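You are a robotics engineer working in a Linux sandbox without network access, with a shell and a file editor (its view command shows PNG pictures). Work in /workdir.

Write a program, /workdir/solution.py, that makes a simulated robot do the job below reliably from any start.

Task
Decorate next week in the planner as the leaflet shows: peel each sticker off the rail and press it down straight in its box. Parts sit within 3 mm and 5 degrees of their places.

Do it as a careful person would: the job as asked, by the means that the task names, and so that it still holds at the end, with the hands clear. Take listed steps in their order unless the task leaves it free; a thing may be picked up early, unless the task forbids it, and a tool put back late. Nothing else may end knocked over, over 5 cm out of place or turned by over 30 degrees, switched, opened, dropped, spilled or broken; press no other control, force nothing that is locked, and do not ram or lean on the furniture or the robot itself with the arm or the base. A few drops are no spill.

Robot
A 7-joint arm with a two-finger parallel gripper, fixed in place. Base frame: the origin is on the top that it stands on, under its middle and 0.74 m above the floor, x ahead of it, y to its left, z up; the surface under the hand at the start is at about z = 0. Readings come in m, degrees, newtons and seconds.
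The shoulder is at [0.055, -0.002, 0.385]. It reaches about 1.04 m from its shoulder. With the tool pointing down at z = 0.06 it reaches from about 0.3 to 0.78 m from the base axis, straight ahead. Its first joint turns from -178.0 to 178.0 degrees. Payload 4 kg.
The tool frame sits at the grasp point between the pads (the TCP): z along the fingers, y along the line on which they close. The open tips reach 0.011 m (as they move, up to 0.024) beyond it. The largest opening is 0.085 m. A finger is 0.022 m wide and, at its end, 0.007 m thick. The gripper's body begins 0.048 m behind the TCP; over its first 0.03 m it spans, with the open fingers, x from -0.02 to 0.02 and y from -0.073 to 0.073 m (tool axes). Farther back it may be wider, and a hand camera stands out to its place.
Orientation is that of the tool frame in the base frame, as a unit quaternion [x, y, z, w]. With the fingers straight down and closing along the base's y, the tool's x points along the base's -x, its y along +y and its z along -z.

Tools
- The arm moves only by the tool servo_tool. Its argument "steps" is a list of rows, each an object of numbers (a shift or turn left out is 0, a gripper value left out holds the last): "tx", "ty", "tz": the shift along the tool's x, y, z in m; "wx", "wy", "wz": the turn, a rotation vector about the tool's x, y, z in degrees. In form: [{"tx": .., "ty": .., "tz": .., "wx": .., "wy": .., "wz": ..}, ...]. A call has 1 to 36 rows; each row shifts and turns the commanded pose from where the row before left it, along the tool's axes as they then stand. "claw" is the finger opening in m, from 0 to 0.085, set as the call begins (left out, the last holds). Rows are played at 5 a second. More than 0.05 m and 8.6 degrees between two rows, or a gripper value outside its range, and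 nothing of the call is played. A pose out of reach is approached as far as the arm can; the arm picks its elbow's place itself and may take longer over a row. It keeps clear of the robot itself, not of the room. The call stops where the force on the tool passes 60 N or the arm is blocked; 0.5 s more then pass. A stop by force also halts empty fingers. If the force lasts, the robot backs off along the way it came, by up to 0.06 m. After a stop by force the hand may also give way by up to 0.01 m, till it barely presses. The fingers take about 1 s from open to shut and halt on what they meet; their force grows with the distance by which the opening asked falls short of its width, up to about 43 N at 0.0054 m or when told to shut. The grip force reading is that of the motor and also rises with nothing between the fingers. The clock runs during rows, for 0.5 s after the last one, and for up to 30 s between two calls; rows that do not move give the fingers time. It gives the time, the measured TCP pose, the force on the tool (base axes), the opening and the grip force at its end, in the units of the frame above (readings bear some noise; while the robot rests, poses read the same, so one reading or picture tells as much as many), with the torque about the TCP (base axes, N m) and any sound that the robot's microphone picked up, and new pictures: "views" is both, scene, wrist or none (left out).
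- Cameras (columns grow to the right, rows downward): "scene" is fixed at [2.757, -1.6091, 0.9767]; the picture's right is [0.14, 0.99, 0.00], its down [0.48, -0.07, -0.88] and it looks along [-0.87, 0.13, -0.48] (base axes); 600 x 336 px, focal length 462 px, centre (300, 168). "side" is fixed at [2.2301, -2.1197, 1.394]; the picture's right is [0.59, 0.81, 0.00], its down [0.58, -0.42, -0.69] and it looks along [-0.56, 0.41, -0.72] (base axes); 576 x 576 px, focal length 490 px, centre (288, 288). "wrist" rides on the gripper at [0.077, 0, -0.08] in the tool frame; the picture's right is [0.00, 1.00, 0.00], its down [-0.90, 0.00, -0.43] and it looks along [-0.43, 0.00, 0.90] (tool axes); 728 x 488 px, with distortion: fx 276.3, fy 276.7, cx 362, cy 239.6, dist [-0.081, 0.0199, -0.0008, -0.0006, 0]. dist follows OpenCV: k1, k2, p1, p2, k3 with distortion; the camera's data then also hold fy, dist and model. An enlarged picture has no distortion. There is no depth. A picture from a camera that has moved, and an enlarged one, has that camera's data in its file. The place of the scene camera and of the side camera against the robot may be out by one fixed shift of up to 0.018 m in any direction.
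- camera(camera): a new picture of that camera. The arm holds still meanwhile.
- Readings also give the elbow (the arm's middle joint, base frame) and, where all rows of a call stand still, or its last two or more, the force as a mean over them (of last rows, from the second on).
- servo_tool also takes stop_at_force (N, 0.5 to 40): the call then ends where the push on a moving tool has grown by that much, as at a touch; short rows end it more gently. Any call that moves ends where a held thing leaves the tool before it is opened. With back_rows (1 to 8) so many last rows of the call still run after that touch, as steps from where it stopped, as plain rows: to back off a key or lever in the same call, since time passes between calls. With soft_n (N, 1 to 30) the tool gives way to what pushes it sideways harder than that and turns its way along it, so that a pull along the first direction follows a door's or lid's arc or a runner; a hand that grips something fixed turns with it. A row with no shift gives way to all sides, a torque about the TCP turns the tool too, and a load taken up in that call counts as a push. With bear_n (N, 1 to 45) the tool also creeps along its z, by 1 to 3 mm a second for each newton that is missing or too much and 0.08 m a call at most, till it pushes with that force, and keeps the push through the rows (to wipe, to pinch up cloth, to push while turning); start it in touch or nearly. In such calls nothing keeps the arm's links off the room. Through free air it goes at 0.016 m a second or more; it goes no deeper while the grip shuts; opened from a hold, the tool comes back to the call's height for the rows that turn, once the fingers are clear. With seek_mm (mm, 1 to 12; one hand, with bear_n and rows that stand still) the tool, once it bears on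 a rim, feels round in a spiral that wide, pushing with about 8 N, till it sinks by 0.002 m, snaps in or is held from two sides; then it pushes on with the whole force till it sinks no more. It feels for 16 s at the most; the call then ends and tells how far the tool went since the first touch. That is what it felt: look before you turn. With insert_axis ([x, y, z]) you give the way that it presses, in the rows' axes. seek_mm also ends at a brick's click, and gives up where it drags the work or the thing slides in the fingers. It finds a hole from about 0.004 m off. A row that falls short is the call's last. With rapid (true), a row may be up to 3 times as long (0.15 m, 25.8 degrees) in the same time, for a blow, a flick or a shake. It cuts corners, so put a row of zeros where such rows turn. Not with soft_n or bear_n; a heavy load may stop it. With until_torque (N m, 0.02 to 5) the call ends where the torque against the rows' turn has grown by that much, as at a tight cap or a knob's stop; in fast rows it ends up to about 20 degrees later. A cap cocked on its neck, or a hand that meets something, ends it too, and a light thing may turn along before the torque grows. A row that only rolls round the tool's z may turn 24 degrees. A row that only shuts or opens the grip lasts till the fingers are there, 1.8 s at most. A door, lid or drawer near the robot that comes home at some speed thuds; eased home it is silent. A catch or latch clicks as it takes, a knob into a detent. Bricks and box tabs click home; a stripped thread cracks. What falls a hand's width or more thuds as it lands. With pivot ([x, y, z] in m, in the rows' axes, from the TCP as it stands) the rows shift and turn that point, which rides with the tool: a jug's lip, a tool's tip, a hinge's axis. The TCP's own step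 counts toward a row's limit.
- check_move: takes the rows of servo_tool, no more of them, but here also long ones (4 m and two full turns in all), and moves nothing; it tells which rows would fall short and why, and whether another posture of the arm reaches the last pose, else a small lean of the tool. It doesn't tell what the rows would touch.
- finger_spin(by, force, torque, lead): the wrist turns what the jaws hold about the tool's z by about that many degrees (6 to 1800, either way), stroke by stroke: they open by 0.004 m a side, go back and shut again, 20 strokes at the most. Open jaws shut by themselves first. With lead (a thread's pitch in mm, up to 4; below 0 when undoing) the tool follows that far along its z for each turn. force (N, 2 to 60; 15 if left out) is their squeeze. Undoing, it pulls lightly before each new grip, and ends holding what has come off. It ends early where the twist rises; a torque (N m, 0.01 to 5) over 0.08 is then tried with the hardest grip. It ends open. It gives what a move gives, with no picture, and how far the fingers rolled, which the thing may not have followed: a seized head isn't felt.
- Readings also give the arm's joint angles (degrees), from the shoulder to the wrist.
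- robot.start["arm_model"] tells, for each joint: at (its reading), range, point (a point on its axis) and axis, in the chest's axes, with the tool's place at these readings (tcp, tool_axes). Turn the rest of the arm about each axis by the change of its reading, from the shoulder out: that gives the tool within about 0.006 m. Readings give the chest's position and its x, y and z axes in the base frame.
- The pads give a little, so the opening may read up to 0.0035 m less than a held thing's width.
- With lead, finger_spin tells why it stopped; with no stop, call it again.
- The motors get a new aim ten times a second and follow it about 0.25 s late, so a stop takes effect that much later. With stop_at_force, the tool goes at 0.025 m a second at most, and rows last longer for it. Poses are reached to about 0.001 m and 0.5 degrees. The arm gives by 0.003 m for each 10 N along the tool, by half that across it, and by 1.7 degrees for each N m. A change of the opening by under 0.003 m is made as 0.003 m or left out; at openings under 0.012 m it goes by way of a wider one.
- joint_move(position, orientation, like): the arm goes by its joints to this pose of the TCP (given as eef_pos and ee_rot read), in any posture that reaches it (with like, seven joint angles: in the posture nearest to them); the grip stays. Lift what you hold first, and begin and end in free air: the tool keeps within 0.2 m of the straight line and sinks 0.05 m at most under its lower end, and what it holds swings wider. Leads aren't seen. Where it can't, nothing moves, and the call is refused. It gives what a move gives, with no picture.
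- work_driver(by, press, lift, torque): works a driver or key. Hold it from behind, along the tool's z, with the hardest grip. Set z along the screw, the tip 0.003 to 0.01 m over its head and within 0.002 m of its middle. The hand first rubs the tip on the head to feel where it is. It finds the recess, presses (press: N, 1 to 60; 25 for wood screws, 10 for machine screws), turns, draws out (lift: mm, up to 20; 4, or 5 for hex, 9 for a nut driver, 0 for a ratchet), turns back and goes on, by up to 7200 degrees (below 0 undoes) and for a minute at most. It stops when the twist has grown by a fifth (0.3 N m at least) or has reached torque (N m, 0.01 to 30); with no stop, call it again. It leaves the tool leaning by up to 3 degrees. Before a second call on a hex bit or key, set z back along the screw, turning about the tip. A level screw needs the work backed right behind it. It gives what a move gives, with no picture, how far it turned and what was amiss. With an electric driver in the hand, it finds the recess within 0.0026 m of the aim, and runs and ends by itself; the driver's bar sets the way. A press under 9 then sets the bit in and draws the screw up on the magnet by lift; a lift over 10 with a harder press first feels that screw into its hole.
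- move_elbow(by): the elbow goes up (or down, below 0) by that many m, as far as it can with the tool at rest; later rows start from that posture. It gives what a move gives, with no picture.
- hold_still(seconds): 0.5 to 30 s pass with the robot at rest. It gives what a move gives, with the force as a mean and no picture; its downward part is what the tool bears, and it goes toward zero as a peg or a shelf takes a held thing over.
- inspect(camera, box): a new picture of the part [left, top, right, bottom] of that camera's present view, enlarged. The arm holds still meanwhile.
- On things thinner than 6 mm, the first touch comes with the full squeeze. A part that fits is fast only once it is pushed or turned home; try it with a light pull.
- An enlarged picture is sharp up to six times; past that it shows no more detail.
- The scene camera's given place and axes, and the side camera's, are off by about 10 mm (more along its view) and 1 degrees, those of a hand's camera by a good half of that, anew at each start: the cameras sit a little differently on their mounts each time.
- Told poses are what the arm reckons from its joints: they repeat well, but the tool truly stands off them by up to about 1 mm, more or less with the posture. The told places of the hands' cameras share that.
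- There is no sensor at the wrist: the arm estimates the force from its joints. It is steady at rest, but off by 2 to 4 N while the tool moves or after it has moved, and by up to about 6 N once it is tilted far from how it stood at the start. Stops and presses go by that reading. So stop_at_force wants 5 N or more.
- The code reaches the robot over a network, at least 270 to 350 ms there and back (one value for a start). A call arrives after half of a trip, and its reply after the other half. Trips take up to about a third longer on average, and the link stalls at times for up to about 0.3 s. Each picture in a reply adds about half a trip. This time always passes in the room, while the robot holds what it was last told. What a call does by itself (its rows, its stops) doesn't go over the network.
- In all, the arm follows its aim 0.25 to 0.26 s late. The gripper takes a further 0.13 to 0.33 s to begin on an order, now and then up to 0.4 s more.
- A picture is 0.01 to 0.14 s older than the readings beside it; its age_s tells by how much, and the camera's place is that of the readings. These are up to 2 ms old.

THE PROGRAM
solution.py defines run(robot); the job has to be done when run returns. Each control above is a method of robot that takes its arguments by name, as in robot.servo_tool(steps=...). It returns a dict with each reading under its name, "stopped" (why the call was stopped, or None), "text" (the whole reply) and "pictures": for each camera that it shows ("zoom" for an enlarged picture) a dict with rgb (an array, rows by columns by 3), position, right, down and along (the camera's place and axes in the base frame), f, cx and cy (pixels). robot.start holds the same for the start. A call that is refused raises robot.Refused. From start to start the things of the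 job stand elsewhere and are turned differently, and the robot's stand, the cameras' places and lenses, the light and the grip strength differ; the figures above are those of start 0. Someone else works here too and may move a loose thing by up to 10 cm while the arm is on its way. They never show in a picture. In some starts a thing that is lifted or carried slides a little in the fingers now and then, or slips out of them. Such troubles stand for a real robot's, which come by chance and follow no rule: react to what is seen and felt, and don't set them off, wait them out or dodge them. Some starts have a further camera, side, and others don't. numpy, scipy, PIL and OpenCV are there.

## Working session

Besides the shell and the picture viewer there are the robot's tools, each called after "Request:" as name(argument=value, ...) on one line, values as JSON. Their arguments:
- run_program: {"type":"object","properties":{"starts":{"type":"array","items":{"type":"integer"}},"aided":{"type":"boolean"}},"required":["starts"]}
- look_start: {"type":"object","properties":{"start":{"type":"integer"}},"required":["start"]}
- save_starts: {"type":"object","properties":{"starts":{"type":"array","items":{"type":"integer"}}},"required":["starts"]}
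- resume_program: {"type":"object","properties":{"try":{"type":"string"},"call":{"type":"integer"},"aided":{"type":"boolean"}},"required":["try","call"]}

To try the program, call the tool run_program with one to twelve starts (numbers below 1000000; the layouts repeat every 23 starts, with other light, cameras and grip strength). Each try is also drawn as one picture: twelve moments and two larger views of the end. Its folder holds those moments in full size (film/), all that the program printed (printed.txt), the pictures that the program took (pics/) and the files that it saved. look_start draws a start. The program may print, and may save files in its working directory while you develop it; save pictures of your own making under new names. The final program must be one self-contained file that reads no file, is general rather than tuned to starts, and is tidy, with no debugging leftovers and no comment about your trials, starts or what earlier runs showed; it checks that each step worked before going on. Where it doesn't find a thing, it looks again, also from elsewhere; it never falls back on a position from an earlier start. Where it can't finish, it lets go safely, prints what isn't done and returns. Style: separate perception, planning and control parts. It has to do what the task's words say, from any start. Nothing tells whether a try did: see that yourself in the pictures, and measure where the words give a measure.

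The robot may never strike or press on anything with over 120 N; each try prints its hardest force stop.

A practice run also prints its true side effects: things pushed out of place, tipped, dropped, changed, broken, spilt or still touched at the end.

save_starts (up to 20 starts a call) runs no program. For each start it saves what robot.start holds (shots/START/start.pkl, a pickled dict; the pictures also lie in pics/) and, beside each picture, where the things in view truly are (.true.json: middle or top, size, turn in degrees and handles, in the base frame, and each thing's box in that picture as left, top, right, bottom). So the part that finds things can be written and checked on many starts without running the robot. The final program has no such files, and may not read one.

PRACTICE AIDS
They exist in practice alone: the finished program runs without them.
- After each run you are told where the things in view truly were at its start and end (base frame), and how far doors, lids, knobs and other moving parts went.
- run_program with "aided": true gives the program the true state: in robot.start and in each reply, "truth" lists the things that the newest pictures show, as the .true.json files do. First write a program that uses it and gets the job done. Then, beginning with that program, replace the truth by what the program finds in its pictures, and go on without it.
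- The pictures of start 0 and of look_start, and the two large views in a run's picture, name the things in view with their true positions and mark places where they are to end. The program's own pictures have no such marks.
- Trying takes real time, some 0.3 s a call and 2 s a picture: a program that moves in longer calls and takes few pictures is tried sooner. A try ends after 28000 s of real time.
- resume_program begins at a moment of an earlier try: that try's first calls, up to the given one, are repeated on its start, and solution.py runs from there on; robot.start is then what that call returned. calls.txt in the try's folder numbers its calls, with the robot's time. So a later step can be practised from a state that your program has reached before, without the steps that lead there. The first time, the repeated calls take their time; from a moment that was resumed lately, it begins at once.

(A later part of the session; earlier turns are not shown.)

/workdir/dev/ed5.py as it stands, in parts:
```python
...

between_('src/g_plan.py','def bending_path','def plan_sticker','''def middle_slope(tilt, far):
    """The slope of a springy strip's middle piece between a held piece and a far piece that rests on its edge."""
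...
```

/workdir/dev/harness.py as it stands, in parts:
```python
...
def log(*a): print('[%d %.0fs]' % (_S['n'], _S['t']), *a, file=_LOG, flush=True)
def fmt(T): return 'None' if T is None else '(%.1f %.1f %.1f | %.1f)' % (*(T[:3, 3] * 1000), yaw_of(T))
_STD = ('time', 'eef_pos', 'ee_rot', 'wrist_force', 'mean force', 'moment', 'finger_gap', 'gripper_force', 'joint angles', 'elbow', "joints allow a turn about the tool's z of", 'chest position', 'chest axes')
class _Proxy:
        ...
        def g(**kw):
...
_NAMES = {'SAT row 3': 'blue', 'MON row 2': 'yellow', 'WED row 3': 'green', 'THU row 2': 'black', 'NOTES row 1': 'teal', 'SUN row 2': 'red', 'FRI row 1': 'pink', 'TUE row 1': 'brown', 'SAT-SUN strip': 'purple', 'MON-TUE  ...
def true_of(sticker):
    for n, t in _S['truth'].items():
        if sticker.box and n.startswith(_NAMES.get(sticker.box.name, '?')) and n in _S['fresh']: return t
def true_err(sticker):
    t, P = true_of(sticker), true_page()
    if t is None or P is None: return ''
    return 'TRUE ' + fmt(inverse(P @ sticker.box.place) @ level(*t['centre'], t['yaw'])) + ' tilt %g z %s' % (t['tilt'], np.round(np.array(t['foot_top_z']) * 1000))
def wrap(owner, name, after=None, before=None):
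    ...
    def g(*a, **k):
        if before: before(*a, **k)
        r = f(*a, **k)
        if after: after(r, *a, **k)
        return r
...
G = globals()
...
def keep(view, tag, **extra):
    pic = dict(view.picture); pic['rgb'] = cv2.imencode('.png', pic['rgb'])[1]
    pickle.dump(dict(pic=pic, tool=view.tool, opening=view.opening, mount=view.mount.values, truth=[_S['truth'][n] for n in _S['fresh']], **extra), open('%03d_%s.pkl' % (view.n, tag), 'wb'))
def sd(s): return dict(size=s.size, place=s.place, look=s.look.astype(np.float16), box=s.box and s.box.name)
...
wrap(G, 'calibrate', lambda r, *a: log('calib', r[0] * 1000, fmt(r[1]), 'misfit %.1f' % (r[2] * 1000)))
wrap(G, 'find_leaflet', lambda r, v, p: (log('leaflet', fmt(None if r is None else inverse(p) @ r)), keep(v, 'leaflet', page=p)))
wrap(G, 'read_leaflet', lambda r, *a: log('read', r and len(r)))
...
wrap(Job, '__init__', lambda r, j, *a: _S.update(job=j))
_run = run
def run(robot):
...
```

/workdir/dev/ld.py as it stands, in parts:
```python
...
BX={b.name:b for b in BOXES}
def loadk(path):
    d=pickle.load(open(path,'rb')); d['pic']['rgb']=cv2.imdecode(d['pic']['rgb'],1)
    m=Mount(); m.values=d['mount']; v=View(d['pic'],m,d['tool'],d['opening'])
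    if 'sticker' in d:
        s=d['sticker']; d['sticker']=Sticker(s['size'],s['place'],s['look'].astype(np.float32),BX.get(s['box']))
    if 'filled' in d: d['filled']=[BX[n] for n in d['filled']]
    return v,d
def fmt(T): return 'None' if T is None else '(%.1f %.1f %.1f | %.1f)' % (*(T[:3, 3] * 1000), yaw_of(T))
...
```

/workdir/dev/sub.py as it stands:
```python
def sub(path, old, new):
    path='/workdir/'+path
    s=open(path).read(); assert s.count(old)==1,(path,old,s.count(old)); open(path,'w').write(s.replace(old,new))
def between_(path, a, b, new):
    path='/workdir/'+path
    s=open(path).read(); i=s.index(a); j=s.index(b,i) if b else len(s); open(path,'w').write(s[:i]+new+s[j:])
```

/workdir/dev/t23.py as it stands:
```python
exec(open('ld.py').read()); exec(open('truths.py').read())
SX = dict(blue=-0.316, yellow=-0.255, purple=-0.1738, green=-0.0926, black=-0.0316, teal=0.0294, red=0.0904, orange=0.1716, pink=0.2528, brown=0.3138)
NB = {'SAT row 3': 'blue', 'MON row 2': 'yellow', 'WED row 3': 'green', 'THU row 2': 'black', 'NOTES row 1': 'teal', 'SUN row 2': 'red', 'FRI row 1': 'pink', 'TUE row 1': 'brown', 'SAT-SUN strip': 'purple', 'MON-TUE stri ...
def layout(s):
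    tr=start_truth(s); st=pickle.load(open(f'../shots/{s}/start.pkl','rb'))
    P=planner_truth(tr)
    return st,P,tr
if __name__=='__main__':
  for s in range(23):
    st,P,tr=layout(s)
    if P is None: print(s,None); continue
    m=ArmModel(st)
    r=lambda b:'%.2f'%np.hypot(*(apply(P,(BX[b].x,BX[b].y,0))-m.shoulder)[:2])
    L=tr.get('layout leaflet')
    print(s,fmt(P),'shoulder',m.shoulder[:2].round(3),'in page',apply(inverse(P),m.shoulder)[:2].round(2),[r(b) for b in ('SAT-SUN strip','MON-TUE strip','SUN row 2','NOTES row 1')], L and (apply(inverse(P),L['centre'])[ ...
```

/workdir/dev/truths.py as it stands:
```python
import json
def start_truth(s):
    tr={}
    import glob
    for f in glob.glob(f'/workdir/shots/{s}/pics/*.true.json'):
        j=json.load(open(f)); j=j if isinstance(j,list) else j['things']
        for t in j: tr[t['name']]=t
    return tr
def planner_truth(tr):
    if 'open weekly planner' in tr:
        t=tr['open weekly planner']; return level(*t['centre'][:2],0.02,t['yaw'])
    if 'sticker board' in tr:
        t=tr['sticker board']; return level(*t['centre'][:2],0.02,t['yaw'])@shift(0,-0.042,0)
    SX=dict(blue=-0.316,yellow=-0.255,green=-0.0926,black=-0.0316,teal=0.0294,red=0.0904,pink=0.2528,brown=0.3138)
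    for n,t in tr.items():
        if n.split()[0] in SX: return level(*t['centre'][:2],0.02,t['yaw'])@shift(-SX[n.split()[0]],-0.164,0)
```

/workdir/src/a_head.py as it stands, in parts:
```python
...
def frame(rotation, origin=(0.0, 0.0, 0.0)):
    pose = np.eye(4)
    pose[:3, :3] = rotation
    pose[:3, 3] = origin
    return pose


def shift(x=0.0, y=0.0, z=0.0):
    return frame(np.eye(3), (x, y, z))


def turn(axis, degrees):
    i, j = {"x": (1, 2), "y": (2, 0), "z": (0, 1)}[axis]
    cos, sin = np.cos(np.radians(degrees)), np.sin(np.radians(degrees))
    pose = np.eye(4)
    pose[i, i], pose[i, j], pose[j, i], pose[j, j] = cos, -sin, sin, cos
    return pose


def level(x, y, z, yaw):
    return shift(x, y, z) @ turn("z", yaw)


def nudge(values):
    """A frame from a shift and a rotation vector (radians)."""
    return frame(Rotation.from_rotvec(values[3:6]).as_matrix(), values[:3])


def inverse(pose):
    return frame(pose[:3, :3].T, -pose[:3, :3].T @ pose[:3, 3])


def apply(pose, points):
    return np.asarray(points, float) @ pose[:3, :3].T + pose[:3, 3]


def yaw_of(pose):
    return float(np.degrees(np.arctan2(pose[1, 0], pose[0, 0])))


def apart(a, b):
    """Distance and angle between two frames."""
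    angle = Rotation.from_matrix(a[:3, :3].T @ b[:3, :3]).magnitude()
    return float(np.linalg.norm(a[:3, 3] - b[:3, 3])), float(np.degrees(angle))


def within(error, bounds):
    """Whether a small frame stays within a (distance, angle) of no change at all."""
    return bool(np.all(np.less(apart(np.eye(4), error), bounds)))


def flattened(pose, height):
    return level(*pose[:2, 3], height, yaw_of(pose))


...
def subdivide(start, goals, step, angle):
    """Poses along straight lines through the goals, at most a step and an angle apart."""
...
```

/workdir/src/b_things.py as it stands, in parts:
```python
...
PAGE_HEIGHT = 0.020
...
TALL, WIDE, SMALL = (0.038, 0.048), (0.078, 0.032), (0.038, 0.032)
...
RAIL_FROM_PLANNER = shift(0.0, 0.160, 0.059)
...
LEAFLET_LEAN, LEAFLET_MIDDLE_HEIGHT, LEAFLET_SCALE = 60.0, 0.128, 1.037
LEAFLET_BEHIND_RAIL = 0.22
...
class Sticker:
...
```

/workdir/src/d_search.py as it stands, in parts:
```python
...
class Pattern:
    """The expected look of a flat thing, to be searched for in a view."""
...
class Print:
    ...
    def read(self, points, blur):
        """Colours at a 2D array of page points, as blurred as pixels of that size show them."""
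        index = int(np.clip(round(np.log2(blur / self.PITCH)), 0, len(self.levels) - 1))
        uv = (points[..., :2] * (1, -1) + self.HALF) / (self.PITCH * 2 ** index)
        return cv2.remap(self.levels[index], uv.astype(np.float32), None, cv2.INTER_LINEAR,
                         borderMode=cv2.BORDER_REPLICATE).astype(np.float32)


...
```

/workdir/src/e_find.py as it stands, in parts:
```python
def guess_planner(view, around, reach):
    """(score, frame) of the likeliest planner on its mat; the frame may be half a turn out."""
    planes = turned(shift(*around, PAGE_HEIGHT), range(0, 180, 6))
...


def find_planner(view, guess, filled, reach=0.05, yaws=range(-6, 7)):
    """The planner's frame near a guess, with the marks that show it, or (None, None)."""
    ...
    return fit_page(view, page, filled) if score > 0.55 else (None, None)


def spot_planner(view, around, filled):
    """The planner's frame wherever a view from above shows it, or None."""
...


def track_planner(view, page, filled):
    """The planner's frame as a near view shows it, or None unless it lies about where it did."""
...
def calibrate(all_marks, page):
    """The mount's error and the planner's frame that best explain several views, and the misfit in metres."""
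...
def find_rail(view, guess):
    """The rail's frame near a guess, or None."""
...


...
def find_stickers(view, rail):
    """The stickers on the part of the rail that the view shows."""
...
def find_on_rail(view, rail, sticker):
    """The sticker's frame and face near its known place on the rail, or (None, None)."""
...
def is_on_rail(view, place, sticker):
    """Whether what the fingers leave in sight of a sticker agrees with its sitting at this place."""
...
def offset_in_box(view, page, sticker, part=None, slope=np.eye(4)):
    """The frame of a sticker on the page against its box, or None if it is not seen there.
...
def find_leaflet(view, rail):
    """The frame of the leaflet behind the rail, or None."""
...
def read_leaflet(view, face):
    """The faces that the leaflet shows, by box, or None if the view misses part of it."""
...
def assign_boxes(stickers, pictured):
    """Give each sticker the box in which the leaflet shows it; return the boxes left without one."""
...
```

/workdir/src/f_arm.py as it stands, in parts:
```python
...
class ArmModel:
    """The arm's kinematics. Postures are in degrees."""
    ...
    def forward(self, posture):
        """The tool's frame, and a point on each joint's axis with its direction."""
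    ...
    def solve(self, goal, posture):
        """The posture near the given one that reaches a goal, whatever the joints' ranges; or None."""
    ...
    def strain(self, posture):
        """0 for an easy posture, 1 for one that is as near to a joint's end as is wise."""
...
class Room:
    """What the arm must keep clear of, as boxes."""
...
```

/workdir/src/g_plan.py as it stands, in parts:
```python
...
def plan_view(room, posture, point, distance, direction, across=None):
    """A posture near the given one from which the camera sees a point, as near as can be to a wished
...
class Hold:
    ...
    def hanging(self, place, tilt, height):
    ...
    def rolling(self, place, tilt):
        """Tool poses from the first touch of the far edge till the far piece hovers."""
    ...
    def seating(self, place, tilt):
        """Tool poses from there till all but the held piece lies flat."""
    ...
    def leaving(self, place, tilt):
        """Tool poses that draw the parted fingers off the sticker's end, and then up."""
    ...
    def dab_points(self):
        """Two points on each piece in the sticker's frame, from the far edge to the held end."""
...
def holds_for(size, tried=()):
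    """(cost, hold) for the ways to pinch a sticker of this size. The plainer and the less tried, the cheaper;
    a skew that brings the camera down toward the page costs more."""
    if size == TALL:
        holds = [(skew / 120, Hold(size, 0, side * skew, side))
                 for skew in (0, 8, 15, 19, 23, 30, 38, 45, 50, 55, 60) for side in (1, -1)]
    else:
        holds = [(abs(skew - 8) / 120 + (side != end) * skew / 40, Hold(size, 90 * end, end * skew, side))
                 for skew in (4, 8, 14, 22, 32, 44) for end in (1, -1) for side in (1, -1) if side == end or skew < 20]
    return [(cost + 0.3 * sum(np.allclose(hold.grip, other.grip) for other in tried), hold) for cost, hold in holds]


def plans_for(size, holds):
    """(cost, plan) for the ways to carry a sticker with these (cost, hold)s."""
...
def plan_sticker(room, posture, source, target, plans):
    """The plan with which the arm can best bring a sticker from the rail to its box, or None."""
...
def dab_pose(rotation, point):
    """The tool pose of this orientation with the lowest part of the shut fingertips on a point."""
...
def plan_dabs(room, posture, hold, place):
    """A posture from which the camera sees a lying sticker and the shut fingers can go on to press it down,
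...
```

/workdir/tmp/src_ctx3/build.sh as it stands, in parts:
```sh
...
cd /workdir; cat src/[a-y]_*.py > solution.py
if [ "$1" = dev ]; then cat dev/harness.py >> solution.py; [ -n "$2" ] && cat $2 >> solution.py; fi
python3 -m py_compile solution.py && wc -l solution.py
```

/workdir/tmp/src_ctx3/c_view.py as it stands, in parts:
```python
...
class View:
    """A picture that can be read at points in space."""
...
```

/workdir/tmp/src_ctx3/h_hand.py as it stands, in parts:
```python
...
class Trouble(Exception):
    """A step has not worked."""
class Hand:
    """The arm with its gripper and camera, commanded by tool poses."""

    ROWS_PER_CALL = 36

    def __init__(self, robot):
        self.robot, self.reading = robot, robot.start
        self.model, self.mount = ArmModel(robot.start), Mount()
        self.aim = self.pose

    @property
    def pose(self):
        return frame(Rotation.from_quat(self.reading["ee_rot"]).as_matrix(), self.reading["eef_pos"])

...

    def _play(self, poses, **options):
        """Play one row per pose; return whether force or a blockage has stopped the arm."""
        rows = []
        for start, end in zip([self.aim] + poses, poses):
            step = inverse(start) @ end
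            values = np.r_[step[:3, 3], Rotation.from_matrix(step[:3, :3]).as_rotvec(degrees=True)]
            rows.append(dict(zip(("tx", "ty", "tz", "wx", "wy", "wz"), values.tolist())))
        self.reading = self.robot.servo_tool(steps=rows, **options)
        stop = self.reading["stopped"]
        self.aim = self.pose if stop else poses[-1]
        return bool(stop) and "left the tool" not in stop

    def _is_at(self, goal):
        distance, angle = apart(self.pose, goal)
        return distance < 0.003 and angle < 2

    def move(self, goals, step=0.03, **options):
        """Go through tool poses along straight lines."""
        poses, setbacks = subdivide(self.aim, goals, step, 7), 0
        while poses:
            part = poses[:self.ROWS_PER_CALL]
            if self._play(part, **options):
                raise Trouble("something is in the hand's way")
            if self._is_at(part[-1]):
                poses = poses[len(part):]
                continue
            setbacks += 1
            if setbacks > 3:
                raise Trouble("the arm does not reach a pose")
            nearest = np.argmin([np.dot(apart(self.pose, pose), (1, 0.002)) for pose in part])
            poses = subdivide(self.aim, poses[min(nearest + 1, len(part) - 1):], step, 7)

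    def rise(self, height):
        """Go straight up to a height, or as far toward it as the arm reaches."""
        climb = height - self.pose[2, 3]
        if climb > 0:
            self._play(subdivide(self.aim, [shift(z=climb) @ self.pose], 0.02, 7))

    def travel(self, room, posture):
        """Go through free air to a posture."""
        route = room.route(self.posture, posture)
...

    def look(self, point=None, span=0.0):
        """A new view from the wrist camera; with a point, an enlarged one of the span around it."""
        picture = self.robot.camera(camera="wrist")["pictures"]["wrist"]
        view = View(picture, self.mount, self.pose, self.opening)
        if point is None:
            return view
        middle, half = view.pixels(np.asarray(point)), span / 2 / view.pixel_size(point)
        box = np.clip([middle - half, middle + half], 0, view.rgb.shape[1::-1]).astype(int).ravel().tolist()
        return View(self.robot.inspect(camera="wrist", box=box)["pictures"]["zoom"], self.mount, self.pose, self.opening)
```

```bash
cd /workdir/dev; cat > ed6.py <<'E'
from sub import *
between_('src/h_hand.py','    def _play','    def look','''    def _play(self, poses, **options):
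        """Play one row per pose; return whether the call ran to its end."""
        rows = []
        for start, end in zip([self.aim] + poses, poses):
            step = inverse(start) @ end
            values = np.r_[step[:3, 3], Rotation.from_matrix(step[:3, :3]).as_rotvec(degrees=True)]
            rows.append(dict(zip(("tx", "ty", "tz", "wx", "wy", "wz"), values.tolist())))
        return self._take(self.robot.servo_tool(steps=rows, **options), poses[-1])

    def _take(self, reading, goal):
        """Take in a move's reply. Only a stop for a change of what is held leaves the move to be taken up again."""
        self.reading, stop = reading, reading["stopped"]
        self.aim = self.pose if stop else goal
        if stop and "left the tool" not in stop:
            raise Trouble("something is in the arm's way")
        return not stop

    def _follow(self, goals, step, **options):
        poses = subdivide(self.aim, goals, step, 7)
        for _ in range(4 + len(poses) // self.ROWS_PER_CALL):
            part, poses = poses[:self.ROWS_PER_CALL], poses[self.ROWS_PER_CALL:]
            if not self._play(part, **options):
                nearest = int(np.argmin([np.dot(apart(self.pose, pose), (1, 0.002)) for pose in part]))
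                poses = subdivide(self.aim, part[min(nearest + 1, len(part) - 1):] + poses, step, 7)
            if not poses:
                return
        raise Trouble("the arm keeps stopping")

    def move(self, goals, step=0.03, **options):
        """Go through tool poses along straight lines."""
        self._follow(goals, step, **options)
        if not within(inverse(self.pose) @ self.aim, self.NEAR):
            self._play([self.aim] * 5)
            if not within(inverse(self.pose) @ self.aim, self.NEAR):
                raise Trouble("the arm does not reach a pose")

    def press(self, goals, give):
        """Go through tool poses, the last in touch with the page, and on down till the arm gives by so much.
        The arm's spring tells a light push better than its force reading does."""
        for spare in (0.0017, 0.0037, 0.0057):
            deep = shift(z=-give - spare) @ goals[-1]
            self._follow(goals + [deep, deep] if spare < 0.002 else [deep, deep], 0.005)
            if self.pose[2, 3] - deep[2, 3] > give:
                return
        raise Trouble("the page is not felt where it should be")

    def rise(self, height):
        """Go straight up to a height, or as far toward it as the arm reaches."""
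        climb = height - self.aim[2, 3]
        if climb > 0:
            self._follow([shift(z=climb) @ self.aim], 0.02)

    def travel(self, room, posture):
        """Go through free air to a posture."""
        route = room.route(self.posture, posture)
        if route is None:
            raise Trouble("there is no free way for the arm")
        for _ in range(len(route) + 8):
            goal = self.model.forward(route[0])[0]
            try:
                reading = self.robot.joint_move(position=goal[:3, 3].tolist(), like=route[0].tolist(),
                                                orientation=Rotation.from_matrix(goal[:3, :3]).as_quat().tolist())
            except self.robot.Refused:
                route.insert(0, (self.posture + route[0]) / 2)
                continue
            if self._take(reading, goal):
                route.pop(0)
            if not route:
                return
        raise Trouble("the arm does not get along its way")

    def grip(self, opening):
        """Set the fingers' opening. As they open from a hold, the arm stops pushing."""
        lets_go = self.holds and opening > 0
        self._play([self.aim] * 3, claw=opening)
        if lets_go:
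            self.aim = self.pose

''')
sub('src/h_hand.py','    ROWS_PER_CALL = 36\n','    ROWS_PER_CALL = 36\n    NEAR = (0.003, 2.0)  # distance and angle within which a pose counts as reached\n')
E
python3 ed6.py; cat > ../src/i_job.py <<'E'


DOWN = np.array([0.0, 0.0, -1.0])


def slanted(pose, heading, slant):
    """A downward direction, slanted toward a heading in the given frame."""
    return (pose @ turn("z", heading) @ turn("y", -slant))[:3, :3] @ DOWN


class Job:
    SAFE_HEIGHT = 0.42
    GUARD_FORCE = 12.0
    SEAT_GIVE, DAB_GIVE = 0.0018, 0.006  # how far the arm gives: about 4 N and 12 N
    # Distances and angles: from its box when a sticker is rolled down, let go (try by try) and done,
    # and from where it lay when it counts as sticking.
    IN_LINE, DONE, STUCK = (0.0007, 0.8), (0.003, 5.0), (0.0012, 2.0)
    LET_GO = ((0.0016, 2.5), (0.002, 3.0), (0.0024, 3.5))

    def __init__(self, robot):
        self.hand = Hand(robot)
        self.failures = (Trouble, robot.Refused)
        self.start_pictures = robot.start["pictures"]
        self.page = self.rail = None
        self.pictured = {}  # the leaflet's faces by box
        self.on_rail, self.on_page = [], []
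        self.results = {}  # by box: how far its sticker lies from it

    @property
    def filled(self):
        return [sticker.box for sticker in self.on_page]

    def room(self, without=None):
        return Room(self.hand.model, self.page, self.rail, [sticker for sticker in self.on_rail if sticker is not without])

    def view_from(self, point, distance, direction, across=None, near=None, span=None):
        """Take the camera to see a point and look; None if the arm cannot."""
        room = self.room()
        posture = plan_view(room, self.hand.posture if near is None else near, point, distance, direction, across)
        if posture is None:
            return None
        self.hand.travel(room, posture)
        return self.hand.look() if span is None else self.hand.look(point, span)

    # -------------------------------------------------------------------------------------------- survey

    def search_spots(self):
        """Frames over which to look for the planner, the likeliest first."""
        if self.page is not None:
            return [self.page @ level(x, y, 0, yaw) for x, y, yaw in ((0, 0.04, 0), (0.1, 0, 20), (-0.1, 0, -20), (0, 0.1, 45))]
        hand, guesses = self.hand, []
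        for name, picture in self.start_pictures.items():
            view = View(picture, None, hand.model.tool, hand.opening) if name == "wrist" else View(picture)
            score, guess = guess_planner(view, (0.4, 0.0), 0.7)
            guesses.append((score - 0.2 * (name == "scene"), guess))
        around = [turn("z", heading) @ level(0.5, 0, PAGE_HEIGHT, 90) for heading in (0, -45, 45, -75, 75)]
        return [guess for _, guess in sorted(guesses, key=lambda item: -item[0])] + around

    def overlook(self):
        """Find the planner and the rail from high above."""
        spots = self.search_spots()
        self.hand.rise(self.SAFE_HEIGHT if self.page is None else 0.2)
        for spot in spots:
            view = self.view_from(spot[:3, 3], 0.5, DOWN, spot[:3, 0])
            page = view and spot_planner(view, spot[:2, 3], self.filled)
            if page is not None:
                page = flattened(page, PAGE_HEIGHT if self.page is None else self.page[2, 3])
                rail = find_rail(view, page @ RAIL_FROM_PLANNER)
                if rail is not None:
                    self.page, self.rail = page, rail
                    return
        raise Trouble("the planner and the rail are not found")

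    def get_bearings(self):
        """Find the planner and the rail anew, as they may have been moved."""
        self.overlook()
        view = self.view_from(self.page[:3, 3], 0.3, DOWN, self.page[:3, 0])
        page = view and find_planner(view, self.page, self.filled)[0]
        if page is not None:
            self.page = flattened(page, self.page[2, 3])

    def calibrate_camera(self):
        """Learn how the wrist camera sits from views of the pages from several sides."""
        for _ in range(3):
            self.overlook()
            all_marks = []
            for i in range(5):
                across = (self.page @ turn("z", 45 * i))[:3, 0]
                view = self.view_from(self.page[:3, 3], 0.26, slanted(self.page, 144 * i, 25), across)
                marks = view and find_planner(view, self.page, self.filled)[1]
                if marks:
                    all_marks.append(marks)
            if len(all_marks) >= 4:
                values, page, misfit = calibrate(all_marks, self.page)
                if misfit < 0.002:
                    self.hand.mount.values, self.page = values, page
                    return
        raise Trouble("the views of the planner do not agree")

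    def study_leaflet(self, attempt):
        """Read the leaflet; each attempt begins from another side."""
        middle = flattened(self.rail @ shift(0, LEAFLET_BEHIND_RAIL), LEAFLET_MIDDLE_HEIGHT)
        sides = [(0.42, 90, 50), (0.5, 70, 35), (0.5, 110, 35), (0.55, 90, 20)]
        for distance, heading, slant in np.roll(sides, -attempt, 0):
            view = self.view_from(middle[:3, 3], distance, slanted(middle, heading, slant), middle[:3, 0])
            face = view and find_leaflet(view, self.rail)
            pictured = None if face is None else read_leaflet(view, face)
            if pictured:
                self.pictured = pictured
                return
        raise Trouble("the leaflet cannot be read")

    def study_rail(self):
        """Find the stickers on the rail and their boxes; return whether the two match one to one."""
        wanted = {box: face for box, face in self.pictured.items() if box not in self.filled}
        found, left = [], list(wanted)
        for x, distance in ((-0.17, 0.32), (0.17, 0.32), (0.0, 0.4), (0.26, 0.28), (-0.26, 0.28)):
            view = self.view_from(apply(self.rail, (x, 0, 0)), distance, DOWN, self.rail[:3, 0])
            for sticker in find_stickers(view, self.rail) if view else []:
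                if all(apart(sticker.place, other.place)[0] > 0.02 for other in found):
                    found.append(sticker)
            left = assign_boxes(found, wanted)
            if not left:
                break
        self.on_rail = found
        return not left and all(sticker.box for sticker in found)

    def survey(self):
        self.calibrate_camera()
        for attempt in range(3):
            self.get_bearings()
            self.study_leaflet(attempt)
            if self.study_rail():
                return

    # ------------------------------------------------------------------------------------------ one sticker

    def peel(self, sticker, tried):
        """Pinch a sticker's end and roll it off the rail; return the plan for it."""
        hand, seat = self.hand, self.rail @ sticker.place
        plan = plan_sticker(self.room(without=sticker), hand.posture, seat, self.page @ sticker.box.place,
                            plans_for(sticker.size, holds_for(sticker.size, tried)))
        if plan is None:
            raise Trouble("the arm has no way to carry it")
        hold, tilt = plan.hold, plan.pick_tilt
        view = self.view_from(seat[:3, 3], 0.2, DOWN, near=plan.posture, span=0.11)
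        source, look = find_on_rail(view, self.rail, sticker) if view else (None, None)
        if source is None:
            raise Trouble("it is not where it was on the rail")
        sticker.look = look
        before = hold.before(source, tilt)
        hand.travel(self.room(), plan.posture)
        try:
            for pose in (shift(z=0.05) @ before, before):
                hand.move([pose], 0.01, stop_at_force=self.GUARD_FORCE, claw=hold.opening(tilt))
                if not is_on_rail(hand.look(), source, sticker):
                    raise Trouble("it has moved")
            tried.append(hold)
            hand.move([hold.pose(source, tilt)], 0.005, stop_at_force=self.GUARD_FORCE)
        except self.failures:
            hand.move([shift(z=max(hand.pose[2, 3] - before[2, 3], 0)) @ before, shift(z=0.05) @ before], 0.01)
            raise
        hand.grip(0.0)
        self.roll_up(hold, source, tilt, 0.025)
        if not hand.holds:
            raise Trouble("the fingers are empty")
        self.on_rail.remove(sticker)
        return plan

    def roll_up(self, hold, place, tilt, height):
        """Roll a held sticker off what it lies on."""
        path = hold.rolling(place, tilt) + hold.seating(place, tilt)
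        self.hand.move([pose for pose in path[::-1] if pose[2, 3] > self.hand.pose[2, 3]] + [hold.hanging(place, tilt, height)], 0.006)

    def track(self, view, sticker):
        """The planner's frame in a view from near a sticker's box."""
        page = track_planner(view, self.page, self.filled + [sticker.box])
        if page is None:
            raise Trouble("the planner is not where it was")
        self.page = flattened(page, self.page[2, 3])
        return page

    def measure(self, sticker, *how):
        """Look how a sticker lies against its box."""
        view = self.hand.look()
        error = offset_in_box(view, self.track(view, sticker), sticker, *how)
        if error is None:
            raise Trouble("it is not seen in its box")
        return error

    def line_up(self, sticker, plan, place):
        """Slide the hovering sticker into line with its box; return the place that the hand then aims at."""
        hold = plan.hold
        for _ in range(5):
            self.hand.move(hold.seating(place, plan.lay_tilt)[:1], 0.003)
            error = self.measure(sticker, hold.far_piece, hold.hovering)
            place = place @ inverse(error)
            if within(error, self.IN_LINE):
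                break
        return place

    def seat(self, sticker, plan, place, bounds):
        """Roll the sticker down and part the fingers in two steps; return whether it sticks within the bounds."""
        hand, hold = self.hand, plan.hold
        hand.press(hold.seating(place, plan.lay_tilt), self.SEAT_GIVE)
        first = error = self.measure(sticker, hold.lying)
        for opening in (hold.LOOSE, hold.PARTED):
            if not (within(error, bounds) and within(inverse(first) @ error, self.STUCK)):
                return False
            hand.grip(opening)
            error = self.measure(sticker, hold.lying)
        return within(error, bounds)

    def lay(self, sticker, plan):
        """Lay the held sticker in its box and draw the fingers off it. If it lies badly, they keep it."""
        hand, hold, tilt = self.hand, plan.hold, plan.lay_tilt
        hand.move([hold.hanging(self.page @ sticker.box.place, tilt, 0.08)], 0.045)
        self.track(hand.look(), sticker)
        place = self.page @ sticker.box.place
        hand.move([hold.hanging(place, tilt, 0.006)])
        try:
            hand.move(hold.rolling(place, tilt), 0.006)
            for bounds in self.LET_GO:
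                place = self.line_up(sticker, plan, place)
                if self.seat(sticker, plan, place, bounds):
                    break
                hand.grip(0.0)
                hand.move(hold.seating(place, tilt)[::-1], 0.003)
            else:
                raise Trouble("it does not stay in its box")
        except self.failures:
            hand.grip(0.0)
            self.roll_up(hold, place, tilt, 0.08)
            raise
        away, above = hold.leaving(place, tilt)
        hand.move([away], 0.003)
        hand.move([above])

    def put_in_box(self, sticker, plan):
        """Lay the held sticker, starting over while it is still in the fingers."""
        for attempt in range(4):
            try:
                if attempt:
                    plan = self.return_to_box(sticker, plan.hold)
                self.lay(sticker, plan)
            except self.failures as trouble:
                print(f"{sticker.box.name}: {trouble}")
            self.hand.grip(0.0)
            if not self.hand.holds:
                return
        raise Trouble(f"the sticker for {sticker.box.name} stays in the fingers")

    def return_to_box(self, sticker, hold):
        """Find the planner anew and bring the held sticker over its box; return the plan for laying it."""
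        self.get_bearings()
        room = self.room()
        plan = plan_sticker(room, self.hand.posture, None, self.page @ sticker.box.place, plans_for(sticker.size, [(0.0, hold)]))
        if plan is None:
            raise Trouble("the arm has no way to lay it")
        self.hand.travel(room, plan.posture)
        return plan

    def press_down(self, sticker, hold):
        """Press each piece of the lying sticker with the shut fingers, and see where it ends."""
        hand, room = self.hand, self.room()
        posture = plan_dabs(room, hand.posture, hold, self.page @ sticker.box.place)
        if posture is None:
            raise Trouble("the arm cannot press it")
        hand.travel(room, posture)
        lookout, error = hand.aim, self.measure(sticker)
        dabs = [dab_pose(lookout[:3, :3], point) for point in apply(self.page @ sticker.box.place @ error, hold.dab_points())]
        hand.move([shift(z=0.02) @ dabs[0], shift(z=0.005) @ dabs[0]])
        for last, dab in zip(dabs[:1] + dabs, dabs):
            hand.press([shift(z=0.005) @ last, shift(z=0.005) @ dab, dab], self.DAB_GIVE)
        hand.move([dabs[-1], shift(z=0.02) @ dabs[-1], lookout])
        self.results[sticker.box] = self.measure(sticker)

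    def make_fast(self, sticker, hold):
        for attempt in range(3):
            try:
                if attempt:
                    self.get_bearings()
                return self.press_down(sticker, hold)
            except self.failures as trouble:
                print(f"{sticker.box.name}: {trouble}")
        raise Trouble(f"the sticker for {sticker.box.name} cannot be pressed down")

    # ------------------------------------------------------------------------------------------- all stickers

    def decorate(self):
        """Do the tall stickers first, as they are in the way of the fingers that take the wide ones."""
        self.survey()
        failed, tried = dict.fromkeys(self.pictured, 0), {box: [] for box in self.pictured}
        while waiting := [sticker for sticker in self.on_rail if sticker.box and failed[sticker.box] < 4]:
            sticker = min(waiting, key=lambda sticker: failed[sticker.box] + 1.5 * (sticker.size == WIDE))
            try:
                plan = self.peel(sticker, tried[sticker.box])
            except self.failures as trouble:
                print(f"{sticker.box.name}: {trouble}")
                failed[sticker.box] += 1
                self.get_bearings()
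                self.study_rail()
                continue
            self.put_in_box(sticker, plan)
            self.on_page.append(sticker)
            self.make_fast(sticker, plan.hold)

    def stand_clear(self):
        self.hand.grip(0.04)
        self.hand.rise(0.25)

    def report(self):
        undone = [box.name for box in self.pictured if box not in self.results or not within(self.results[box], self.DONE)]
        if not self.pictured:
            print("Not done: no sticker is placed.")
        else:
            print("Not done: " + ", ".join(undone) if undone else f"Done: all {len(self.pictured)} stickers are in their boxes.")


def run(robot):
    job = Job(robot)
    for step in (job.decorate, job.stand_clear):
        try:
            step()
        except job.failures as trouble:
            print("Stopped:", trouble)
    job.report()
E
cat > t30.py <<'E'
exec(open('ld.py').read()); exec(open('truths.py').read())
sc={}
_f=Pattern.find
def ff(s,*a): r=_f(s,*a); sc[s.pitch]=r; return r
Pattern.find=ff
n=0;T=0;S=[]
for f in sorted(glob.glob('../runs/022_*/*_l[ai][ie][ds].pkl')):
    v,d=loadk(f); P=d['page']; t0=time.time()
    r=track_planner(v,P,d['filled']+[d['sticker'].box]); T+=time.time()-t0; n+=1; S.append(sc[0.001][0])
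    if r is None or apart(r,P)[0]>0.004: print(f[12:],d.get('hold'),fmt(None if r is None else inverse(P)@r),'mat %.2f'%sc[0.004][0],fmt(inverse(P)@sc[0.004][1]),'grid %.2f'%sc[0.001][0],fmt(inverse(P)@sc[0.001][1]))
print(n,T/n,np.percentile(S,[5,10,50]))
E
python3 t30.py
```

```text
start1/304_laid.pkl (90.0, 8) (6.8 -0.2 -0.2 | 0.9) mat 0.61 (8.0 0.0 0.0 | 0.0) grid 0.59 (7.0 -0.9 0.0 | 1.0)
start1/309_laid.pkl (90.0, 8) (10.6 -0.2 -0.0 | 1.5) mat 0.56 (12.0 0.0 0.0 | 0.0) grid 0.43 (10.1 -1.6 0.0 | 2.0)
start1/313_laid.pkl (90.0, 8) (11.3 0.4 -0.2 | 1.8) mat 0.57 (12.0 0.0 0.0 | 0.0) grid 0.46 (11.0 -0.6 0.0 | 2.0)
start1/317_laid.pkl (90.0, 8) (11.4 0.4 -0.1 | 1.8) mat 0.57 (12.0 0.0 0.0 | 0.0) grid 0.47 (11.0 -0.6 0.0 | 2.0)
start16/330_laid.pkl (-90.0, -44) None mat 0.48 (0.0 0.0 0.0 | 0.0) grid 0.11 (-3.0 -3.0 0.0 | 0.0)
start16/345_laid.pkl (-90.0, -44) None mat 0.48 (4.0 0.0 0.0 | 0.0) grid 0.11 (0.9 3.0 0.0 | 1.0)
start16/349_laid.pkl (-90.0, -44) None mat 0.50 (0.0 0.0 0.0 | 0.0) grid 0.10 (-1.0 0.0 0.0 | -1.0)
start3/133_laid.pkl (0.0, -15) (3.1 3.6 0.2 | 0.7) mat 0.51 (4.0 0.0 0.0 | 0.0) grid 0.68 (2.9 4.1 0.0 | 1.0)
start3/140_lies.pkl None (3.3 3.1 -0.2 | 0.6) mat 0.52 (4.0 0.0 0.0 | 0.0) grid 0.77 (3.0 2.1 0.0 | 1.0)
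start3/148_lies.pkl None (3.8 3.0 -0.5 | 0.6) mat 0.53 (4.0 0.0 0.0 | 0.0) grid 0.78 (4.0 2.1 0.0 | 1.0)
start3/164_laid.pkl (0.0, -30) (3.2 2.9 -0.2 | 0.6) mat 0.72 (0.0 0.0 0.0 | 0.0) grid 0.69 (2.9 4.1 0.0 | 1.0)
start3/168_laid.pkl (0.0, -30) (3.5 3.4 0.3 | 0.5) mat 0.71 (0.0 0.0 0.0 | 0.0) grid 0.68 (4.0 2.0 0.0 | 0.0)
start3/176_lies.pkl None (3.7 3.1 0.3 | 0.5) mat 0.70 (0.0 0.0 0.0 | 0.0) grid 0.71 (3.9 4.1 0.0 | 1.0)
start3/184_lies.pkl None (3.5 3.1 0.5 | 0.5) mat 0.70 (0.0 0.0 0.0 | 0.0) grid 0.70 (3.9 4.1 0.0 | 1.0)
start3/365_laid.pkl (90.0, 8) (4.1 1.0 -0.1 | 0.9) mat 0.55 (4.0 0.0 0.0 | -0.0) grid 0.40 (4.0 1.1 0.0 | 1.0)
start5/255_laid.pkl (0.0, 38) (-2.5 -3.2 0.1 | -0.7) mat 0.77 (0.0 0.0 0.0 | 0.0) grid 0.67 (-3.0 -5.0 0.0 | 0.0)
start5/265_lies.pkl None (-2.9 -3.7 0.1 | -0.8) mat 0.52 (-4.0 0.0 0.0 | 0.0) grid 0.82 (-3.1 -3.9 0.0 | -1.0)
start5/273_lies.pkl None (-3.0 -3.5 0.0 | -0.8) mat 0.52 (-4.0 0.0 0.0 | 0.0) grid 0.82 (-3.1 -2.9 0.0 | -1.0)
start5/329_laid.pkl (-90.0, -14) None mat 0.49 (-4.0 0.0 0.0 | 0.0) grid 0.42 (-4.0 1.0 0.0 | 0.0)
start5/334_laid.pkl (-90.0, -14) None mat 0.42 (0.0 0.0 0.0 | 0.0) grid 0.49 (-6.9 3.2 0.0 | -2.0)
start5/338_laid.pkl (-90.0, -14) None mat 0.43 (0.0 0.0 0.0 | 0.0) grid 0.49 (-9.0 2.2 0.0 | -1.0)
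start5/349_lies.pkl None (-8.6 2.2 -0.2 | -1.4) mat 0.57 (-8.0 0.0 0.0 | 0.0) grid 0.73 (-9.0 1.2 0.0 | -1.0)
start5/359_lies.pkl None (-8.5 2.1 -0.3 | -1.4) mat 0.58 (-8.0 0.0 0.0 | 0.0) grid 0.74 (-9.0 1.2 0.0 | -1.0)
138 0.24623259772425113 [0.4034 0.5114 0.7644]
```

```bash
cd /workdir/dev; cat > ed7.py <<'E'
from sub import *
sub('src/i_job.py','''        self.roll_up(hold, source, tilt, 0.025)
        if not hand.holds:''','''        try:
            self.roll_up(hold, source, tilt, 0.025)
        except self.failures:
            hand.rise(0.18)
        if not hand.holds:''')
sub('src/g_plan.py','if side == end or skew < 20]','if side == end or skew < 10]')
between_('dev/harness.py',"wrap(G, 'find_leaflet'","_run = run",'''wrap(G, 'find_rail', lambda r, v, g: log('rail at', fmt(None if r is None else inverse(g) @ r), _S['face']))
wrap(G, 'find_leaflet', lambda r, v, p: (log('leaflet', fmt(None if r is None else inverse(p) @ r), _S['face']), keep(v, 'leaflet', rail=p)))
wrap(G, 'read_leaflet', lambda r, *a: log('read', r and len(r)))
wrap(G, 'find_stickers', lambda r, v, p: (log('rail', ' '.join('%.1f/%.1f/%.1f' % (s.place[0, 3] * 1000, s.place[1, 3] * 1000, yaw_of(s.place)) for s in r)), keep(v, 'rail', rail=p)))
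wrap(G, 'assign_boxes', lambda r, s, p: log('assign', [_NAMES.get(k.box and k.box.name) for k in s], 'left', [b.name for b in r][:3]))
wrap(G, 'plan_sticker', lambda p, *a: log('plan', p and '%d/%d side %d tilts %d/%d' % (yaw_of(p.hold.strip), p.hold.skew, np.sign((inverse(turn('z', -p.hold.skew)) @ p.hold.grip)[0, 0]), p.pick_tilt, p.lay_tilt), p and np.round(p.posture)))
wrap(G, 'find_on_rail', lambda r, v, p, s: (log('on rail', fmt(None if r[0] is None else inverse(p @ s.place) @ r[0])), keep(v, 'onrail', rail=p, sticker=sd(s))))
wrap(Pattern, 'find', lambda r, *a: _S.update(face='%.2f' % r[0]))
wrap(G, 'track_planner', lambda r, v, p, f: (_S.update(fit=fmt(None if r is None else inverse(p @ f[-1].place) @ r @ f[-1].place) + ' ' + _S['face']), (r is None or apart(r, p)[0] > 0.002) and log('track', _S['fit']), r is None and keep(v, 'notrack', page=p, filled=[b.name for b in f])))
wrap(G, 'is_on_rail', lambda r, v, p, s: (log('still', r, _S['face']), r or keep(v, 'still', place=p, sticker=sd(s))))
def _oib(r, v, p, s, part=None, slope=None):
    tag = 'lies' if part is None else 'hover' if slope is not None else 'seat%d' % round(v.opening * 1000)
    t = true_of(s); h = _S['job'].hand
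    tr = '' if t is None else 'T' + fmt(inverse(p @ s.box.place) @ level(*t['centre'], t['yaw'])) + ' t%g z%d' % (t['tilt'], t['foot_top_z'][1] * 1000 - 19.5)
    log(tag, _S['face'], fmt(r), tr, 'pg', _S['fit'], 'lag %.1f' % ((h.pose[2, 3] - h.aim[2, 3]) * 1000), true_err(s) if part is None else '')
    keep(v, tag, page=p, sticker=sd(s), filled=[b.name for b in _S['job'].filled], hold=part and (yaw_of(part.__self__.strip), part.__self__.skew))
wrap(G, 'offset_in_box', _oib)
wrap(Job, 'peel', lambda r, j, *a: log('peeled gap', j.hand.opening), lambda j, s, *a: log('=====', _NAMES.get(s.box.name), 'real %.0f' % (_time.time() - _S['t0'])))
wrap(Hand, 'press', lambda r, h, g, f: _S.setdefault('pr', []).append('%.1f/%.1f/%.0f' % ((h.pose[2, 3] - g[-1][2, 3]) * 1000, (h.pose[2, 3] - h.aim[2, 3]) * 1000, h.reading['wrist_force'][2])))
wrap(Job, 'press_down', lambda *a: log('presses', ' '.join(_S.pop('pr', []))))
wrap(Trouble, '__init__', before=lambda s, m: log('TROUBLE', m))
wrap(Job, '__init__', lambda r, j, *a: _S.update(job=j))
''')
E
python3 ed7.py; cat > fake.py <<'E'
"""kinematic dry run of the whole job: python3 fake.py layouts..."""
exec(open('ld.py').read()); exec(open('truths.py').read()); exec(open('t23.py').read().split("if __name__")[0].split("\n",1)[1])
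class Fake:
    class Refused(Exception): pass
    def __init__(s,st):
        s.start=st; s.m=ArmModel(st); s.q=np.array(st['joint angles'],float); s.cmd=s.m.tool; s.gap=0.085; s.held=False; s.t=0; s.job=None; s.mingap=1; s.maxstrain=0
    def rep(s,stopped=None):
        T=s.m.forward(s.q)[0]
        return {'eef_pos':T[:3,3].tolist(),'ee_rot':Rotation.from_matrix(T[:3,:3]).as_quat().tolist(),'joint angles':s.q.tolist(),'finger_gap':max(s.gap,0.0005*s.held),'stopped':stopped}
    def servo_tool(s,steps,claw=None,**k):
        assert 1<=len(steps)<=36
        if claw is not None: s.gap=claw
        for r in steps:
            v=np.array([r.get(k,0) for k in ('tx','ty','tz','wx','wy','wz')]); assert np.linalg.norm(v[:3])<=0.05 and np.linalg.norm(v[3:])<=8.6
            s.cmd=s.cmd@nudge(np.r_[v[:3],np.radians(v[3:])]); q=s.m.solve(s.cmd,s.q); s.t+=0.2
            if q is not None: s.q=q; s.maxstrain=max(s.maxstrain,s.m.strain(q))
        s.t+=0.9
        return s.rep()
    def joint_move(s,position,orientation,like):
        s.t+=1+np.abs(np.array(like)-s.q).max()/40; s.q=np.array(like); s.cmd=s.m.forward(s.q)[0]; return s.rep()
def dry(n,P=None):
    st,P0,tr=layout(n)
    if P is None: P=P0
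    if P is None: return 'no truth'
    R=P@RAIL_FROM_PLANNER; rb=Fake(st); job=Job(rb); out=[]; G=globals()
    S=lambda: [Sticker(BX[b].size,shift(SX[c],0.004 if BX[b].size==TALL else 0.0025),None,BX[b]) for b,c in sorted(NB.items(),key=lambda i:SX[i[1]]) if BX[b] not in job.filled]
    Hand.look=lambda s,*a: 'view'
    Hand.press=lambda s,g,give: s._follow(g,0.005)
    G.update(spot_planner=lambda *a:P, find_rail=lambda *a:R, find_planner=lambda *a:(P,'m'), calibrate=lambda m,p:(np.zeros(6),P,0), find_leaflet=lambda *a:R,
      read_leaflet=lambda *a:{BX[b]:1 for b in NB}, find_stickers=lambda *a:S(), assign_boxes=lambda *a:[], find_on_rail=lambda v,r,s:(r@s.place,None), is_on_rail=lambda *a:True,
      track_planner=lambda *a:P, offset_in_box=lambda *a:np.eye(4), guess_planner=lambda *a:(1,P))
    def peel(sticker,tried):
        rb.held=True; out.append(NB[sticker.box.name][:3])
        try: p=Job.peel(job,sticker,tried)
        except Trouble as e: rb.held=False; out[-1]+='!'+str(e)[-14:]; raise
        out[-1]+=' %s%d%s%s'%({0:'',90:'L',-90:'R'}[round(yaw_of(p.hold.strip))],p.hold.skew,'' if p.pick_tilt==35 else 'p%d'%p.pick_tilt,'' if p.lay_tilt in(68,64) else 'l%d'%p.lay_tilt); return p
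    def lay(s,p): Job.lay(job,s,p); rb.held=False
    job.peel,job.lay=peel,lay
    t0=time.time()
    try: job.decorate()
    except Trouble as e: out.append('STOP '+str(e))
    return '%d/10 t%.0f cpu%.0f st%.1f '%(len(job.results),rb.t,time.time()-t0,rb.maxstrain)+', '.join(out)
if __name__=='__main__':
    _print=print; print=lambda *a:None
    for n in sys.argv[1:]: _print(n,dry(int(n)),flush=True)
E
(python3 fake.py 0 1 2 3 4 5 6 7 8 9 10 11 > ../tmp/f1.txt 2>&1 &) ; python3 fake.py 12 13 14 15 16 17 18 19 20 21 22 > ../tmp/f2.txt 2>&1; sleep 15; cat ../tmp/f1.txt ../tmp/f2.txt
```

```text
0 10/10 t620 cpu4 st0.5 blu 45, yel 0, gre 15, bla 15, tea 15, red 38, pin 50, bro 60, pur R-8l56, ora R-8
1 10/10 t575 cpu4 st0.5 blu -60, yel -50, gre -30, bla -19, tea -30, red -8, pin 0, bro -15, pur L8, ora L8
2 8/10 t524 cpu6 st0.5 blu!ay to carry it, yel -23, gre 0, bla 0, tea -8, red 0, pin 15, bro 15p45, blu!ay to carry it, pur!ay to carry it, ora R-44l72, blu!ay to carry it, pur!ay to carry it, blu!ay to carry it, pur!ay to carry it, pur!ay to carry it
3 10/10 t571 cpu4 st0.5 blu -60, yel -50, gre -30, bla -19, tea -30, red -8, pin 0, bro -15, pur L8, ora L8
4 10/10 t588 cpu4 st0.7 blu 45, yel 0, gre 15, bla 19, tea 19, red 45, pin 55, bro 60p45, pur R-14l50, ora R-8
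5 10/10 t589 cpu4 st0.7 blu 30, yel 0, gre 0, bla 8, tea 8, red 30, pin 45, bro 50, pur R-14, ora R-8
6 10/10 t571 cpu4 st0.2 blu 30, yel 0, gre 0, bla 8, tea 8, red 19, pin 38, bro 45, pur R-14, ora R-8
7 10/10 t571 cpu4 st0.1 blu -60, yel -50, gre -30, bla -19, tea -30, red -8, pin 0, bro -15, pur L8, ora L14l50
8 10/10 t572 cpu4 st0.1 blu -60, yel -50, gre -30, bla -19, tea -30, red -8, pin 0, bro -15, pur L8, ora L14l50
9 10/10 t570 cpu4 st0.5 blu -60, yel -50, gre -30, bla -19, tea -30, red -8, pin 0, bro -15, pur L8, ora L8
10 10/10 t592 cpu4 st0.7 blu 30, yel 0, gre 0, bla 8, tea 8, red 30, pin 45, bro 50, pur R-14, ora R-8
11 10/10 t588 cpu4 st0.2 blu 38, yel 0, gre 8, bla 8, tea 15, red 30, pin 45, bro 50, pur R-14l56, ora R-8
12 10/10 t607 cpu4 st0.7 blu 38, yel 0, gre 15, bla 15, tea 15, red 38, pin 50, bro 60, pur R-14l56, ora R-8
13 10/10 t608 cpu4 st0.7 blu 38, yel 0, gre 15, bla 15, tea 15, red 38, pin 50, bro 60, pur R-14l56, ora R-8
14 10/10 t576 cpu4 st0.7 blu -60, yel -45, gre -23, bla -15, tea -23, red 0, pin 0, bro -8, pur L8, ora L14
15 10/10 t570 cpu4 st0.1 blu -60, yel -50, gre -30, bla -19, tea -30, red -8, pin 0, bro -15, pur L8, ora L14l50
16 10/10 t588 cpu6 st0.7 blu -19p26, yel -30, gre 0, bla 0, tea -15, red 0, pin 8, bro 15, pur L8l80, ora R-44
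17 10/10 t585 cpu4 st0.9 blu 45, yel 0, gre 15, bla 19, tea 19, red 45, pin 55, bro 60p45, pur R-8l56, ora R-8
18 8/10 t528 cpu7 st0.7 blu!ay to carry it, yel -23, gre 0, bla 0, tea -8, red 0, pin 15, bro 15, blu!ay to carry it, pur!ay to carry it, ora R-44l72, blu!ay to carry it, pur!ay to carry it, blu!ay to carry it, pur!ay to carry it, pur!ay to carry it
19 10/10 t610 cpu4 st0.6 blu 55, yel 0, gre 23, bla 23, tea 23, red 50, pin 55, bro 60p55, pur R-8l50, ora R-8
20 10/10 t589 cpu4 st0.7 blu 30, yel 0, gre 0, bla 8, tea 8, red 30, pin 45, bro 50, pur R-14, ora R-8
21 10/10 t589 cpu4 st0.7 blu 30, yel 0, gre 0, bla 8, tea 8, red 30, pin 45, bro 50, pur R-14, ora R-8
22 10/10 t576 cpu4 st0.7 blu -60, yel -45, gre -23, bla -15, tea -23, red 0, pin 0, bro -8, pur L8, ora L14
```

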